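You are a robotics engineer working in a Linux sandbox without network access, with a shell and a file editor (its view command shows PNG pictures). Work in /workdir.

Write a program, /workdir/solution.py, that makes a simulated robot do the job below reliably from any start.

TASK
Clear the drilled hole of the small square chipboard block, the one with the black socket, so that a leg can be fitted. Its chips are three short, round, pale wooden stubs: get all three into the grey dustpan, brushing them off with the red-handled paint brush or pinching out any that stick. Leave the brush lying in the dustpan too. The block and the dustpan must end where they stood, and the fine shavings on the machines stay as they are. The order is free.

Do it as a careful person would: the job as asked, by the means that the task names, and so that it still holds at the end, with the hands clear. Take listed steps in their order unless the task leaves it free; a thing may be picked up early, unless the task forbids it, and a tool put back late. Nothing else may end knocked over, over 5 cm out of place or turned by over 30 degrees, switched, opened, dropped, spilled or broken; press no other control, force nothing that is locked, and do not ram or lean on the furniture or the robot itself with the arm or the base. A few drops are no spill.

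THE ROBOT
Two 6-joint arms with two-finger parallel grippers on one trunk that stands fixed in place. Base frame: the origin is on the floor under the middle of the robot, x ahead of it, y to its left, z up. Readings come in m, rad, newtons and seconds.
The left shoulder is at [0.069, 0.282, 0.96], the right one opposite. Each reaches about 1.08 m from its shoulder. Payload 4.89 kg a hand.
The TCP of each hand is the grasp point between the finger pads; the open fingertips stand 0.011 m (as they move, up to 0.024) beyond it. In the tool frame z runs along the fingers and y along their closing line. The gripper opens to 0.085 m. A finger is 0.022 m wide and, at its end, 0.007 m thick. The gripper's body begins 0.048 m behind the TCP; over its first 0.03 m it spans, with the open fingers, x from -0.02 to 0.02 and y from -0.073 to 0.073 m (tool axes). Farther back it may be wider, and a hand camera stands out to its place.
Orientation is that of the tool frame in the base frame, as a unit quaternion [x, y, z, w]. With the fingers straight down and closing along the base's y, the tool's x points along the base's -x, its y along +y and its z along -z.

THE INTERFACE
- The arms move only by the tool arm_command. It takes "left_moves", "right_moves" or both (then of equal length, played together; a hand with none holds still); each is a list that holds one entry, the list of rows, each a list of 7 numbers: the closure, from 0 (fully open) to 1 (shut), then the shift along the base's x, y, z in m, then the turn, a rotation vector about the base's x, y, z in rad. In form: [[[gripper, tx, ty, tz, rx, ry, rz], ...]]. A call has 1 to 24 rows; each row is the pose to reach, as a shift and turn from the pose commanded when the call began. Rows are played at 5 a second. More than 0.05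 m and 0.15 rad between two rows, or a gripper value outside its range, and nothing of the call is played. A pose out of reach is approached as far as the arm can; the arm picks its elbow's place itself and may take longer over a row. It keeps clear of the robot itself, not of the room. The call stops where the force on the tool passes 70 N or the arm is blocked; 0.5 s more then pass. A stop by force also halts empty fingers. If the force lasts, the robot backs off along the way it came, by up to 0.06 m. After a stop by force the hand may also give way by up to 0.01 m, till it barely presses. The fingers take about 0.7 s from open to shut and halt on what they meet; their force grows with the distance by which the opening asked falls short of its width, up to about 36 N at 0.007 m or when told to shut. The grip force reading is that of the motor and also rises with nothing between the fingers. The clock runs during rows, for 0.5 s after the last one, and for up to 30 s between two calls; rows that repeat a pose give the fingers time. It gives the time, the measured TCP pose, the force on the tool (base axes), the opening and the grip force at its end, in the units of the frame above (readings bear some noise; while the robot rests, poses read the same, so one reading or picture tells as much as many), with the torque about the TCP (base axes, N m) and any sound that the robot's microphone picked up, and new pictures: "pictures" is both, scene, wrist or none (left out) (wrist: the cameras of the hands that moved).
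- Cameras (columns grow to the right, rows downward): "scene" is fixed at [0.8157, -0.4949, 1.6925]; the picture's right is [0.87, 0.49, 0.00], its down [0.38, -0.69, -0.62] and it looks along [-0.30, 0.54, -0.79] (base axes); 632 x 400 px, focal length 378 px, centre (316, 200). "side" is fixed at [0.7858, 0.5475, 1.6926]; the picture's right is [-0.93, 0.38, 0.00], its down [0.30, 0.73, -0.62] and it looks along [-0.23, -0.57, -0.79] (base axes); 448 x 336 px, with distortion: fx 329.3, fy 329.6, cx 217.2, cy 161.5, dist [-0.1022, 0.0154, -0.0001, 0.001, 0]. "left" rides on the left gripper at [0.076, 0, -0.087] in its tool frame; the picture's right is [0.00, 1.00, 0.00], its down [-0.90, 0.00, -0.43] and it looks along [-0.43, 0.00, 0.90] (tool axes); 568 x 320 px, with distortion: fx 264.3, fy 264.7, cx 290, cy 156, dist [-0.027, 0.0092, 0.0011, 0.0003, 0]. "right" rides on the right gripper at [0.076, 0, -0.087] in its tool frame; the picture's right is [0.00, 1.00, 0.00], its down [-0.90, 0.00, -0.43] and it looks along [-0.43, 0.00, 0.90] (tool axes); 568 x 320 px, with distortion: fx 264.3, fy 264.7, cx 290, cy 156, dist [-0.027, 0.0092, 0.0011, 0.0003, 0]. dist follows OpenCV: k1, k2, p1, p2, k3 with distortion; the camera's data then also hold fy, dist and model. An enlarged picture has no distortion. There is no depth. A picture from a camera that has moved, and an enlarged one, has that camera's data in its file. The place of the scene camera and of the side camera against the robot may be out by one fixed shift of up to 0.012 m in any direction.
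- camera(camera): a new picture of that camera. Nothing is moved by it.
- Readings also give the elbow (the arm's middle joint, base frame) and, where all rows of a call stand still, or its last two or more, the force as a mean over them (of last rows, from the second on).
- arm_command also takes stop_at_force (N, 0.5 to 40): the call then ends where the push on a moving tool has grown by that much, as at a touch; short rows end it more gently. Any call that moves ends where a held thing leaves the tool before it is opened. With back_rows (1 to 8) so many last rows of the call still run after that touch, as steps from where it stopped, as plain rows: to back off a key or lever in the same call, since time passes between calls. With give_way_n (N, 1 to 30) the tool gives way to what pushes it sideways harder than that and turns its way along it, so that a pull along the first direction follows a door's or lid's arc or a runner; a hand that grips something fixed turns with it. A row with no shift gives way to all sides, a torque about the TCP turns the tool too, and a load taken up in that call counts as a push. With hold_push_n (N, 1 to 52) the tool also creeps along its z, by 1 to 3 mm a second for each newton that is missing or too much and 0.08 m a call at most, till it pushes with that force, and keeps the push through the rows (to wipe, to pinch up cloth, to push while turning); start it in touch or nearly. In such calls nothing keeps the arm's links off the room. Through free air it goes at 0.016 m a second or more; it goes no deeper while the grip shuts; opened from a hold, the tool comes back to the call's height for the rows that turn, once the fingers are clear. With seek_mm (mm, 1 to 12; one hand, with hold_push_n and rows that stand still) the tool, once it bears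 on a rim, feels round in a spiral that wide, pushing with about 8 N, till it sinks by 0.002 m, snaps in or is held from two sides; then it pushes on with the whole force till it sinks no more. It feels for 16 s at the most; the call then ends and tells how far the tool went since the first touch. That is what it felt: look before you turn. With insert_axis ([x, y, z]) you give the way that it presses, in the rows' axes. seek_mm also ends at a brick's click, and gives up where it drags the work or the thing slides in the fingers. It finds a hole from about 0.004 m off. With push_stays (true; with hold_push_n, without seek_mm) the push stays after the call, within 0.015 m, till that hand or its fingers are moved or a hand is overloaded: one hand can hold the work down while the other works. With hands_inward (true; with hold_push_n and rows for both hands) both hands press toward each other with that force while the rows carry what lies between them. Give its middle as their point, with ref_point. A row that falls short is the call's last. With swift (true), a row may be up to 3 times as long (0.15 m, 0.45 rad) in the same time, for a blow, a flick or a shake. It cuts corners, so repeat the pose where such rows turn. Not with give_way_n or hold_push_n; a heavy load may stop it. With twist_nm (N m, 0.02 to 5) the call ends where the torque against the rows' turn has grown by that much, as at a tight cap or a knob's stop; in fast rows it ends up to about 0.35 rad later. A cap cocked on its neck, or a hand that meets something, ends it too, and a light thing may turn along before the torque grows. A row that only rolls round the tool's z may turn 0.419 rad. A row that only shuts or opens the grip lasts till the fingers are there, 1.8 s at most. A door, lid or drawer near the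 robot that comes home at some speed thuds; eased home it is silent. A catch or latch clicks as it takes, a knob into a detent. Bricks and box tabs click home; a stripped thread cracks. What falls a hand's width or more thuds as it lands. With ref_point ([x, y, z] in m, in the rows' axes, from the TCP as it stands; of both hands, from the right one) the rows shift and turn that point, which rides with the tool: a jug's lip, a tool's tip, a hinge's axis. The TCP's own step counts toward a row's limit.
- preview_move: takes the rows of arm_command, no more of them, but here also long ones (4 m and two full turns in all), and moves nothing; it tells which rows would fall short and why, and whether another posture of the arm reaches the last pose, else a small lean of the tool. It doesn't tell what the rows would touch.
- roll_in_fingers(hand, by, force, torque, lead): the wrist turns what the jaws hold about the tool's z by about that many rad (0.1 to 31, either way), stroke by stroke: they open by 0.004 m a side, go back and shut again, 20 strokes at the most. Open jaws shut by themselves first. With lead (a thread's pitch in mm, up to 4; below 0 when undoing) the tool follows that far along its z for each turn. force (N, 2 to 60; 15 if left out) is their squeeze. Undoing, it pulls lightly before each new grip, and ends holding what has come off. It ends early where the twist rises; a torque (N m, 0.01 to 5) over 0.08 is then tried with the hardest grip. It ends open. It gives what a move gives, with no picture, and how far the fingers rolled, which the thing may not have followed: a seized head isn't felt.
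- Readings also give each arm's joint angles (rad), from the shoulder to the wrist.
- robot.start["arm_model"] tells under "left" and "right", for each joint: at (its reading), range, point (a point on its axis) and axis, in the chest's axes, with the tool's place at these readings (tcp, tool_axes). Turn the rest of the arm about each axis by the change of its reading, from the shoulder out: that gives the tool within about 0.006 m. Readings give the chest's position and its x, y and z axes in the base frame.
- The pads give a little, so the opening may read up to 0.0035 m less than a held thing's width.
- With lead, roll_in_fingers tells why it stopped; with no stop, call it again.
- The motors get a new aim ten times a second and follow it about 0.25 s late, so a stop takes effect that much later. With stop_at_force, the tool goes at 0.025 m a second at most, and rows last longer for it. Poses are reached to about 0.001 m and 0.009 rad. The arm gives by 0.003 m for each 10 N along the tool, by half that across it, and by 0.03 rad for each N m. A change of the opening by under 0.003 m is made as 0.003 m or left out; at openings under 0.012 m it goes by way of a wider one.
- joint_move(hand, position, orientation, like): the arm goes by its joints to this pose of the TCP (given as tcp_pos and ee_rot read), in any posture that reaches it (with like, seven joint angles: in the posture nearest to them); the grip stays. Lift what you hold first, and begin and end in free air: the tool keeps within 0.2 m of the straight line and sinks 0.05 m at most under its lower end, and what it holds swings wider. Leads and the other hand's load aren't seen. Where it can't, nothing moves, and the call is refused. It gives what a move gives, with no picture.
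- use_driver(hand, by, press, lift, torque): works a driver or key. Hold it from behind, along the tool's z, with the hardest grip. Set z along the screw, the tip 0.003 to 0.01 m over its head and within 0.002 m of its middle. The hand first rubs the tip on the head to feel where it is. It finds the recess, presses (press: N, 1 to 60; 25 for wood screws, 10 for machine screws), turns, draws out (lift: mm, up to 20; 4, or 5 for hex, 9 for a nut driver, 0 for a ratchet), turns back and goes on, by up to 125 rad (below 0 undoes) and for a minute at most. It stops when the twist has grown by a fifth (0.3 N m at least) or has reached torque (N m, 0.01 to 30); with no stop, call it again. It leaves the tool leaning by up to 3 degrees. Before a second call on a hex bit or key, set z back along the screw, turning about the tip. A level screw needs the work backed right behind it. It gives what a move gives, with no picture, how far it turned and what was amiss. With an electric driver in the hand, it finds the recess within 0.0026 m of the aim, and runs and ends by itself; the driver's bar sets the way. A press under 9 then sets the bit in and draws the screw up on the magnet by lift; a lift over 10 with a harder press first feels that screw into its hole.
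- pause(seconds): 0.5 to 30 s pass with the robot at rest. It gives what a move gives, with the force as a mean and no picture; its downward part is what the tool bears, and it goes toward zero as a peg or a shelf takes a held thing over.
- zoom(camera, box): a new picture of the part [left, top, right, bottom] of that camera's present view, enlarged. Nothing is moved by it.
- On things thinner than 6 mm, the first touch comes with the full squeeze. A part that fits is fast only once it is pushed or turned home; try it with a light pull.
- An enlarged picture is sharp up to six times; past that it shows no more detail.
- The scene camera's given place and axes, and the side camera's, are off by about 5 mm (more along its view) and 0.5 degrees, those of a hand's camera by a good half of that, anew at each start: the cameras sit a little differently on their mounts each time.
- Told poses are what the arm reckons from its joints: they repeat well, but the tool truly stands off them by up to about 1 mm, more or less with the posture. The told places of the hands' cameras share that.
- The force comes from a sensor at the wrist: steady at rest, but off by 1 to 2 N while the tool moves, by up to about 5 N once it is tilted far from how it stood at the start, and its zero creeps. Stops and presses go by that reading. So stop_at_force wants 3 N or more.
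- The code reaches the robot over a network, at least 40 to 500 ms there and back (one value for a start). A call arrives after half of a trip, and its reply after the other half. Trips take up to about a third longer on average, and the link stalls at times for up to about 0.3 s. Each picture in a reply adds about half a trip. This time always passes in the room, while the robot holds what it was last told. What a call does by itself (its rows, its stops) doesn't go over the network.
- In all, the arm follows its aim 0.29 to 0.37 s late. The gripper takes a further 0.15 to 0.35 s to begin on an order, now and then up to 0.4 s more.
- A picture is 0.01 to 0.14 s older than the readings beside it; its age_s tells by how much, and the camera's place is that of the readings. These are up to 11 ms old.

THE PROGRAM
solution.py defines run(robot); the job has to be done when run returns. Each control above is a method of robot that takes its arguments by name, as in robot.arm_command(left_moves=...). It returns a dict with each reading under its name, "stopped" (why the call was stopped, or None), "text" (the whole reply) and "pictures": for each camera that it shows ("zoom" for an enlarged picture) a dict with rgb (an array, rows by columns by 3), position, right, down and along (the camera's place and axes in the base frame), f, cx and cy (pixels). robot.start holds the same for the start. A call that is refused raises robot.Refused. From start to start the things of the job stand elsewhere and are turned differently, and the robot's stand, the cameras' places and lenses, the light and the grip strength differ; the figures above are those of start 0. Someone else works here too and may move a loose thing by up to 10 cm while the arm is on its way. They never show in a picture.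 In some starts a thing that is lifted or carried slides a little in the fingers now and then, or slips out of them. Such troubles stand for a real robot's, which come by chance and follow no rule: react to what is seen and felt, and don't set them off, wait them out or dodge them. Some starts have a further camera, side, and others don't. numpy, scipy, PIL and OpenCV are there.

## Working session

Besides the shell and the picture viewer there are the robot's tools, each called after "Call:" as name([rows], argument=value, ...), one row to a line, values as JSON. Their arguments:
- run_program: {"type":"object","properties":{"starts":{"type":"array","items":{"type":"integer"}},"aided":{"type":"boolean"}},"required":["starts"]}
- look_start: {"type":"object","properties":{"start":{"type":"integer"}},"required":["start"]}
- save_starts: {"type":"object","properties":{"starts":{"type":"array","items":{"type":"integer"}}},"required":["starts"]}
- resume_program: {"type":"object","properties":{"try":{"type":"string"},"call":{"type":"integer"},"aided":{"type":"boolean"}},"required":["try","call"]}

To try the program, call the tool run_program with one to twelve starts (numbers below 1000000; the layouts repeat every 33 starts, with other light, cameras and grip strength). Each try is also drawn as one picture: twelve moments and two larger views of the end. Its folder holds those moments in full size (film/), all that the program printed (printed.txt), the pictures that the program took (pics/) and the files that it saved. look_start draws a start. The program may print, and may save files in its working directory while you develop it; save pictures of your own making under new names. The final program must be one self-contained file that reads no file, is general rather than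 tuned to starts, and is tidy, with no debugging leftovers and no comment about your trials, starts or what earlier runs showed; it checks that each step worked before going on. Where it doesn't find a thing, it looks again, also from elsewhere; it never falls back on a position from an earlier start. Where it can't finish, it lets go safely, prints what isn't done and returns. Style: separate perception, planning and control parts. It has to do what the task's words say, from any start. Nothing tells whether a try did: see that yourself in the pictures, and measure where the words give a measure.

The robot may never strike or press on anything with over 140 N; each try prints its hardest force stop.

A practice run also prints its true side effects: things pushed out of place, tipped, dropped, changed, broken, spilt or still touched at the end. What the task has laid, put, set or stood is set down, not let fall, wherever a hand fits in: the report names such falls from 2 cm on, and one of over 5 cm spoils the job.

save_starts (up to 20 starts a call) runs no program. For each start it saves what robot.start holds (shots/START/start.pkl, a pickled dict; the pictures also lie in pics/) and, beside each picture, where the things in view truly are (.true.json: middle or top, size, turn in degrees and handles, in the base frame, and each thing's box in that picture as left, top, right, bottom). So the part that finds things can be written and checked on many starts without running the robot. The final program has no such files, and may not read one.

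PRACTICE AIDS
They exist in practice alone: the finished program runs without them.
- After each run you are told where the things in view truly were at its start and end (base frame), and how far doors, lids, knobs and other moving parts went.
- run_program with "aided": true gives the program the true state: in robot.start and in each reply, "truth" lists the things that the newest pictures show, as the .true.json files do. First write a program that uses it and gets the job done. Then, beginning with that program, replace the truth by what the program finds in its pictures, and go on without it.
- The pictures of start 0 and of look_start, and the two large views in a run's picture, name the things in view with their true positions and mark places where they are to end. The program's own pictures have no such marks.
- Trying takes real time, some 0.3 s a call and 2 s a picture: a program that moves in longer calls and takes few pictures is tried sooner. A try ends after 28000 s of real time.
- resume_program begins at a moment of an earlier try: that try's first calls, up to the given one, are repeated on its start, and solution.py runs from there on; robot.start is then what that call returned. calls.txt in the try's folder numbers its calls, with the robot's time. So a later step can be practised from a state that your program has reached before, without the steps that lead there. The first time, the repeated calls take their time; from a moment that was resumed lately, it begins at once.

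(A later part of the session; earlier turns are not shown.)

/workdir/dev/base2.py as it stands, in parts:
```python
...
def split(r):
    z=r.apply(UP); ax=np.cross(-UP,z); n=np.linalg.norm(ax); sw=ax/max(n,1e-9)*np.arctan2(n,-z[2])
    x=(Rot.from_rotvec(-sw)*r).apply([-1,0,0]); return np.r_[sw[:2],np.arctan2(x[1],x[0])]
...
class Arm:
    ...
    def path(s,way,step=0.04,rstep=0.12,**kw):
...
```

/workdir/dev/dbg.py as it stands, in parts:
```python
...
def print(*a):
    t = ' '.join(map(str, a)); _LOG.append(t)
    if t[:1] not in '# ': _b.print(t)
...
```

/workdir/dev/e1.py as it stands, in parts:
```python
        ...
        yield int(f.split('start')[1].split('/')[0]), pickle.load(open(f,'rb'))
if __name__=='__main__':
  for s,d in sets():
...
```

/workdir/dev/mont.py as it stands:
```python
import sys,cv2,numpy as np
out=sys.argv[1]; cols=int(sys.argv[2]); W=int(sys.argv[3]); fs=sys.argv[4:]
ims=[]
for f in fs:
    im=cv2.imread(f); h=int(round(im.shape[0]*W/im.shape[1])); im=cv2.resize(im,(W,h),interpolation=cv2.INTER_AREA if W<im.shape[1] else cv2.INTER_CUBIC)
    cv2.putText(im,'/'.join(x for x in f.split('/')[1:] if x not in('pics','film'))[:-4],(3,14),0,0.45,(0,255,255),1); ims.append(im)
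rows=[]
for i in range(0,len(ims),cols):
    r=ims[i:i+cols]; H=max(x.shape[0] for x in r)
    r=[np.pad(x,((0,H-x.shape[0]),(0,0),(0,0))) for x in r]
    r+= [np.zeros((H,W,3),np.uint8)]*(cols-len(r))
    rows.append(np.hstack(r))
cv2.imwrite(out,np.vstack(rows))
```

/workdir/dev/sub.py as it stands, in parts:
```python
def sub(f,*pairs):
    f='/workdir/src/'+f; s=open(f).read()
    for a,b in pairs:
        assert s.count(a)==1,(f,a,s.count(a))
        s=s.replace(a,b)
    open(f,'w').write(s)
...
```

```bash
cd /workdir; for s in 5 0; do echo == $s; cut -c1-130 runs/024_start$s/log.txt | tail -n +3 | grep -v '^Looking' | grep -v '^        T' | grep -v shown | awk 'NR<=16 || /FAILED|STOP|take|put|brush|pan/' | head -44; done; echo == 2;  cut -c1-130 runs/024_start2/log.txt | grep -v '^Looking' | grep -v '^        T' | tail -22
```

```text
== 5
#26 t55 c0 take right at [-70.   0.  27.] open 0.063 w 0.0294 got 0.0312
#31 t64 c0 put (775 -21 906 y135 p-0)
#37 t78 c1 locate_brush (769 -27 910 y138 p6) T(770 -25 913 y139 t2)
#39 t80 c0 locate_pan (770 49 901 y90 p-0) T(770 48 932 y-90 t0)
#44 t92 c0 take left at [72.  0. 45.] open 0.055 w 0.0216 got 0.0215
#52 t116 c0 locate_pan (761 84 901 y-90 p-0) T(762 85 932 y90 t0)
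#57 t128 c0 take left at [-48.  -0.  26.] open 0.048 w 0.0217 got 0.0242
#65 t147 c0 make_stroke face 90 [-2. 75. 37.] -> [  -0. -201.   37.] v0.72
#69 t152 c3 locate_stubs (822 174 911 y83 p-0) (821 276 924 y91 p-0) (780 318 924 y90 p-0)
#75 t167 c0 make_stroke face 90 [-52.  73.  21.] -> [ -50. -201.   21.] v0.72
#79 t173 c3 locate_stubs (821 175 911 y82 p-0) (821 276 924 y90 p-0) (780 318 924 y90 p-0)
#85 t188 c0 make_stroke face 90 [-52.  73.  21.] -> [ -50. -201.   21.] v0.72
#89 t193 c2 locate_stubs (822 175 911 y83 p-0) (821 275 924 y90 p-0) (780 319 924 y92 p-0)
#95 t208 c0 make_stroke face 90 [-52.  73.  21.] -> [ -50. -201.   21.] v0.72
#99 t214 c3 locate_stubs (821 174 911 y83 p-0) (821 274 924 y91 p-0) (780 319 924 y91 p-0)
#105 t229 c0 make_stroke face 90 [-50.  73.  21.] -> [ -48. -201.   21.] v0.72
   STOP 115 stopped in row 2 (left hand): the held thing left the tool; the commanded pose is now the measured one
#115 make_stroke FAILED the left hand lost what it held
#120 t260 c1 locate_brush (847 93 943 y99 p21) T(855 98 938 y101 t164)
#127 take FAILED the thing is not where it was seen
#132 t279 c1 locate_brush (849 93 938 y100 p18) T(855 98 938 y101 t164)
   STOP 140 stopped in row 1 (left hand): the held thing left the tool; the commanded pose is now the measured one
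#141 take FAILED the jaws did not shut on the thing as meant
#147 t305 c1 locate_brush (856 93 941 y104 p18) T(864 99 937 y105 t165)
#154 take FAILED the thing is not where it was seen
#159 t325 c1 locate_brush (859 94 938 y105 p18) T(864 99 937 y105 t165)
#168 take FAILED the jaws did not shut on the thing as meant
#174 t351 c1 locate_brush (851 93 937 y107 p18) T(856 98 937 y107 t165)
#181 take FAILED the thing is not where it was seen
#186 t371 c1 locate_brush (851 93 937 y107 p18) T(856 98 937 y107 t165)
#195 take FAILED the jaws did not shut on the thing as meant
#201 t399 c1 locate_brush (845 90 937 y114 p17) T(849 95 937 y114 t165)
#208 take FAILED the thing is not where it was seen
#213 t419 c1 locate_brush (844 90 937 y114 p18) T(849 95 937 y114 t165)
#221 t438 c0 take left at [83.  0. 25.] open 0.074 w 0.0504 got 0.0503
#226 t446 c0 put (761 150 906 y140 p-0)
#231 t453 c1 locate_brush (760 152 906 y142 p-0) T(760 153 912 y142 t177)
#244 t475 c0 take left at [ 0.  0. 20.] open 0.026 w 0.0100 got 0.0097
#250 t486 c0 put (761 89 911 y-90 p-0)
#258 take FAILED the thing is not where it was seen
#265 t510 c1 locate_pan (767 78 901 y-91 p-0) T(767 79 932 y90 t0)
#268 take FAILED the thing is not where it was seen
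#275 t526 c1 locate_pan (768 78 901 y-91 p-0) T(767 79 932 y90 t0)
#279 t538 c0 take left at [72.  0. 45.] open 0.055 w 0.0216 got 0.0218
== 0
#26 t65 c0 take right at [-35.   0.  26.] open 0.046 w 0.0217 got 0.0240
#31 t77 c0 put (675 -26 906 y135 p-0)
#37 t92 c1 locate_brush (674 -27 911 y134 p6) T(674 -25 913 y135 t2)
#39 t95 c0 locate_pan (670 43 901 y89 p-0) T(670 42 932 y-90 t0)
#44 t109 c0 take left at [72.  0. 45.] open 0.055 w 0.0216 got 0.0216
#52 t136 c0 locate_pan (699 78 901 y-87 p-0) T(699 78 932 y92 t0)
#57 t150 c0 take left at [-48.  -0.  26.] open 0.048 w 0.0217 got 0.0240
   STOP 59 stopped in row 8 (left hand): the held thing left the tool; the commanded pose is now the measured one
#59 make_stroke FAILED the left hand lost what it held
#65 t164 c1 locate_brush (691 174 913 y-59 p4) T(693 173 913 y-60 t2)
#69 t169 c3 locate_stubs (721 316 940 y91 p-0) (680 315 924 y90 p-0) (720 274 924 y91 p-0)
#75 take FAILED the jaws did not shut on the thing as meant
#81 t198 c1 locate_brush (691 173 913 y-58 p4) T(693 172 913 y-59 t2)
#85 t204 c3 locate_stubs (721 316 940 y91 p-0) (680 316 924 y90 p-0) (721 274 924 y91 p-0)
#91 take FAILED the jaws did not shut on the thing as meant
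#97 t233 c1 locate_brush (690 172 913 y-57 p3) T(693 171 913 y-58 t2)
#107 take FAILED the jaws did not shut on the thing as meant
#113 t268 c1 locate_brush (690 171 914 y-56 p4) T(692 170 913 y-56 t2)
#123 take FAILED the jaws did not shut on the thing as meant
#129 t303 c1 locate_brush (689 169 914 y-55 p3) T(692 169 913 y-56 t2)
#139 take FAILED the jaws did not shut on the thing as meant
#145 t338 c1 locate_brush (689 167 914 y-53 p3) T(691 167 913 y-54 t2)
#155 take FAILED the jaws did not shut on the thing as meant
#161 t373 c1 locate_brush (688 166 914 y-52 p3) T(691 165 913 y-52 t2)
#171 take FAILED the jaws did not shut on the thing as meant
#177 t408 c1 locate_brush (687 164 914 y-50 p3) T(690 164 913 y-50 t2)
#190 t437 c0 take left at [-8.  0. 20.] open 0.026 w 0.0100 got 0.0096
#195 t447 c0 put (673 97 911 y93 p-0)
#209 t477 c0 take left at [-0.  5. 19.] open 0.052 w 0.0400 got 0.0401
#214 t488 c0 put (648 111 911 y93 p-0)
#228 t518 c0 take left at [ 0.  0. 20.] open 0.026 w 0.0100 got 0.0096
#233 t528 c0 put (620 154 911 y3 p-0)
#254 take FAILED the thing is not where it was seen
#261 t588 c1 locate_pan (701 78 901 y-88 p-0) T(700 78 932 y92 t0)
#265 t602 c0 take left at [72.  0. 45.] open 0.055 w 0.0216 got 0.0216
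#287 locate_pan FAILED the dustpan was not found
A stage was cut short: the dustpan was not found.
Not done: only 1 of 3 stubs are seen in the dustpan.
== 2
#192 t386 c3 locate_stubs (819 206 923 y90 p-0) (805 82 910 y116 p-0) (821 116 910 y93 p-0)
   shown 0.75 of 0.87
#197 t400 c0 take left at [-48.  -0.  26.] open 0.048 w 0.0217 got 0.0236
#205 t423 c0 make_stroke face 89 [  1. -73.   8.] -> [  -1. -202.    8.] v0.10
#209 t428 c2 locate_stubs (818 204 923 y92 p-0) (821 22 910 y98 p-0) (803 23 910 y118 p-0)
   STOP 211 stopped in row 10 (left hand): the held thing left the tool; the commanded pose is now the measured one
#211 make_stroke FAILED the left hand lost what it held
#220 t450 c1 locate_brush (1055 210 900 y-166 p-0) T(1056 211 908 y-166 t179)
#224 t454 c3 locate_stubs (819 206 923 y90 p-0) (822 21 910 y98 p-0) (804 22 910 y119 p-0)
   shown 0.86 of 0.65
#230 t473 c0 take left at [-22.   0.  26.] open 0.046 w 0.0217 got 0.0217
#236 t489 c1 put (758 78 905 y39 p-0)
#241 t496 c1 locate_brush (759 78 905 y39 p-0) T(760 79 912 y39 t176)
#245 t500 c3 locate_stubs (819 206 923 y91 p-0) (822 21 910 y97 p-0) (804 22 910 y119 p-0)
   shown 0.72 of 1.00
#254 t520 c0 take left at [-8.  0. 20.] open 0.026 w 0.0100 got 0.0097
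#259 t528 c0 put (757 17 910 y89 p-0)
#259 t528 c1 pinch 
#264 t536 c3 locate_stubs (755 18 910 y89 p-0) (822 20 910 y99 p-0) (804 21 910 y122 p-0)
#282 locate_pan FAILED the dustpan was not found
A stage was cut short: the dustpan was not found.
Not done: the dustpan is not back in its place; the block has been moved.
```

```bash
cd /workdir; cat > dev/pic.py <<'E'
import sys,glob,os
# dev/pic.py run call... -> picture files of these camera calls (by order)
def pics(run,calls):
    cams=[int(l.split()[0]) for l in open(f'/workdir/runs/{run}/calls.txt') if 'camera' in l]
    fs=sorted(f for f in glob.glob(f'/workdir/runs/{run}/pics/*.png') if not os.path.basename(f).startswith('000'))
    m=dict(zip(cams,fs))
    return [m[max(c for c in cams if c<=int(n))].replace('/workdir/','') for n in calls]
if __name__=='__main__': print(*pics(sys.argv[1],sys.argv[2:]))
E
python3 dev/mont.py /tmp/m.png 3 568 $(python3 dev/pic.py 024_start17 24) $(python3 dev/pic.py 024_start13 34 117 119) $(python3 dev/pic.py 024_start5 69 99 258 268) $(python3 dev/pic.py 024_start0 273) ; sed -n 22,30p runs/024_start17/calls.txt
```

```text
22 56.4 s arm_command
23 60.5 s arm_command
24 60.8 s camera
25 62.3 s arm_command
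26 63.5 s arm_command
27 67.6 s arm_command
28 71.5 s arm_command
29 75.6 s arm_command
30 78.2 s arm_command
```

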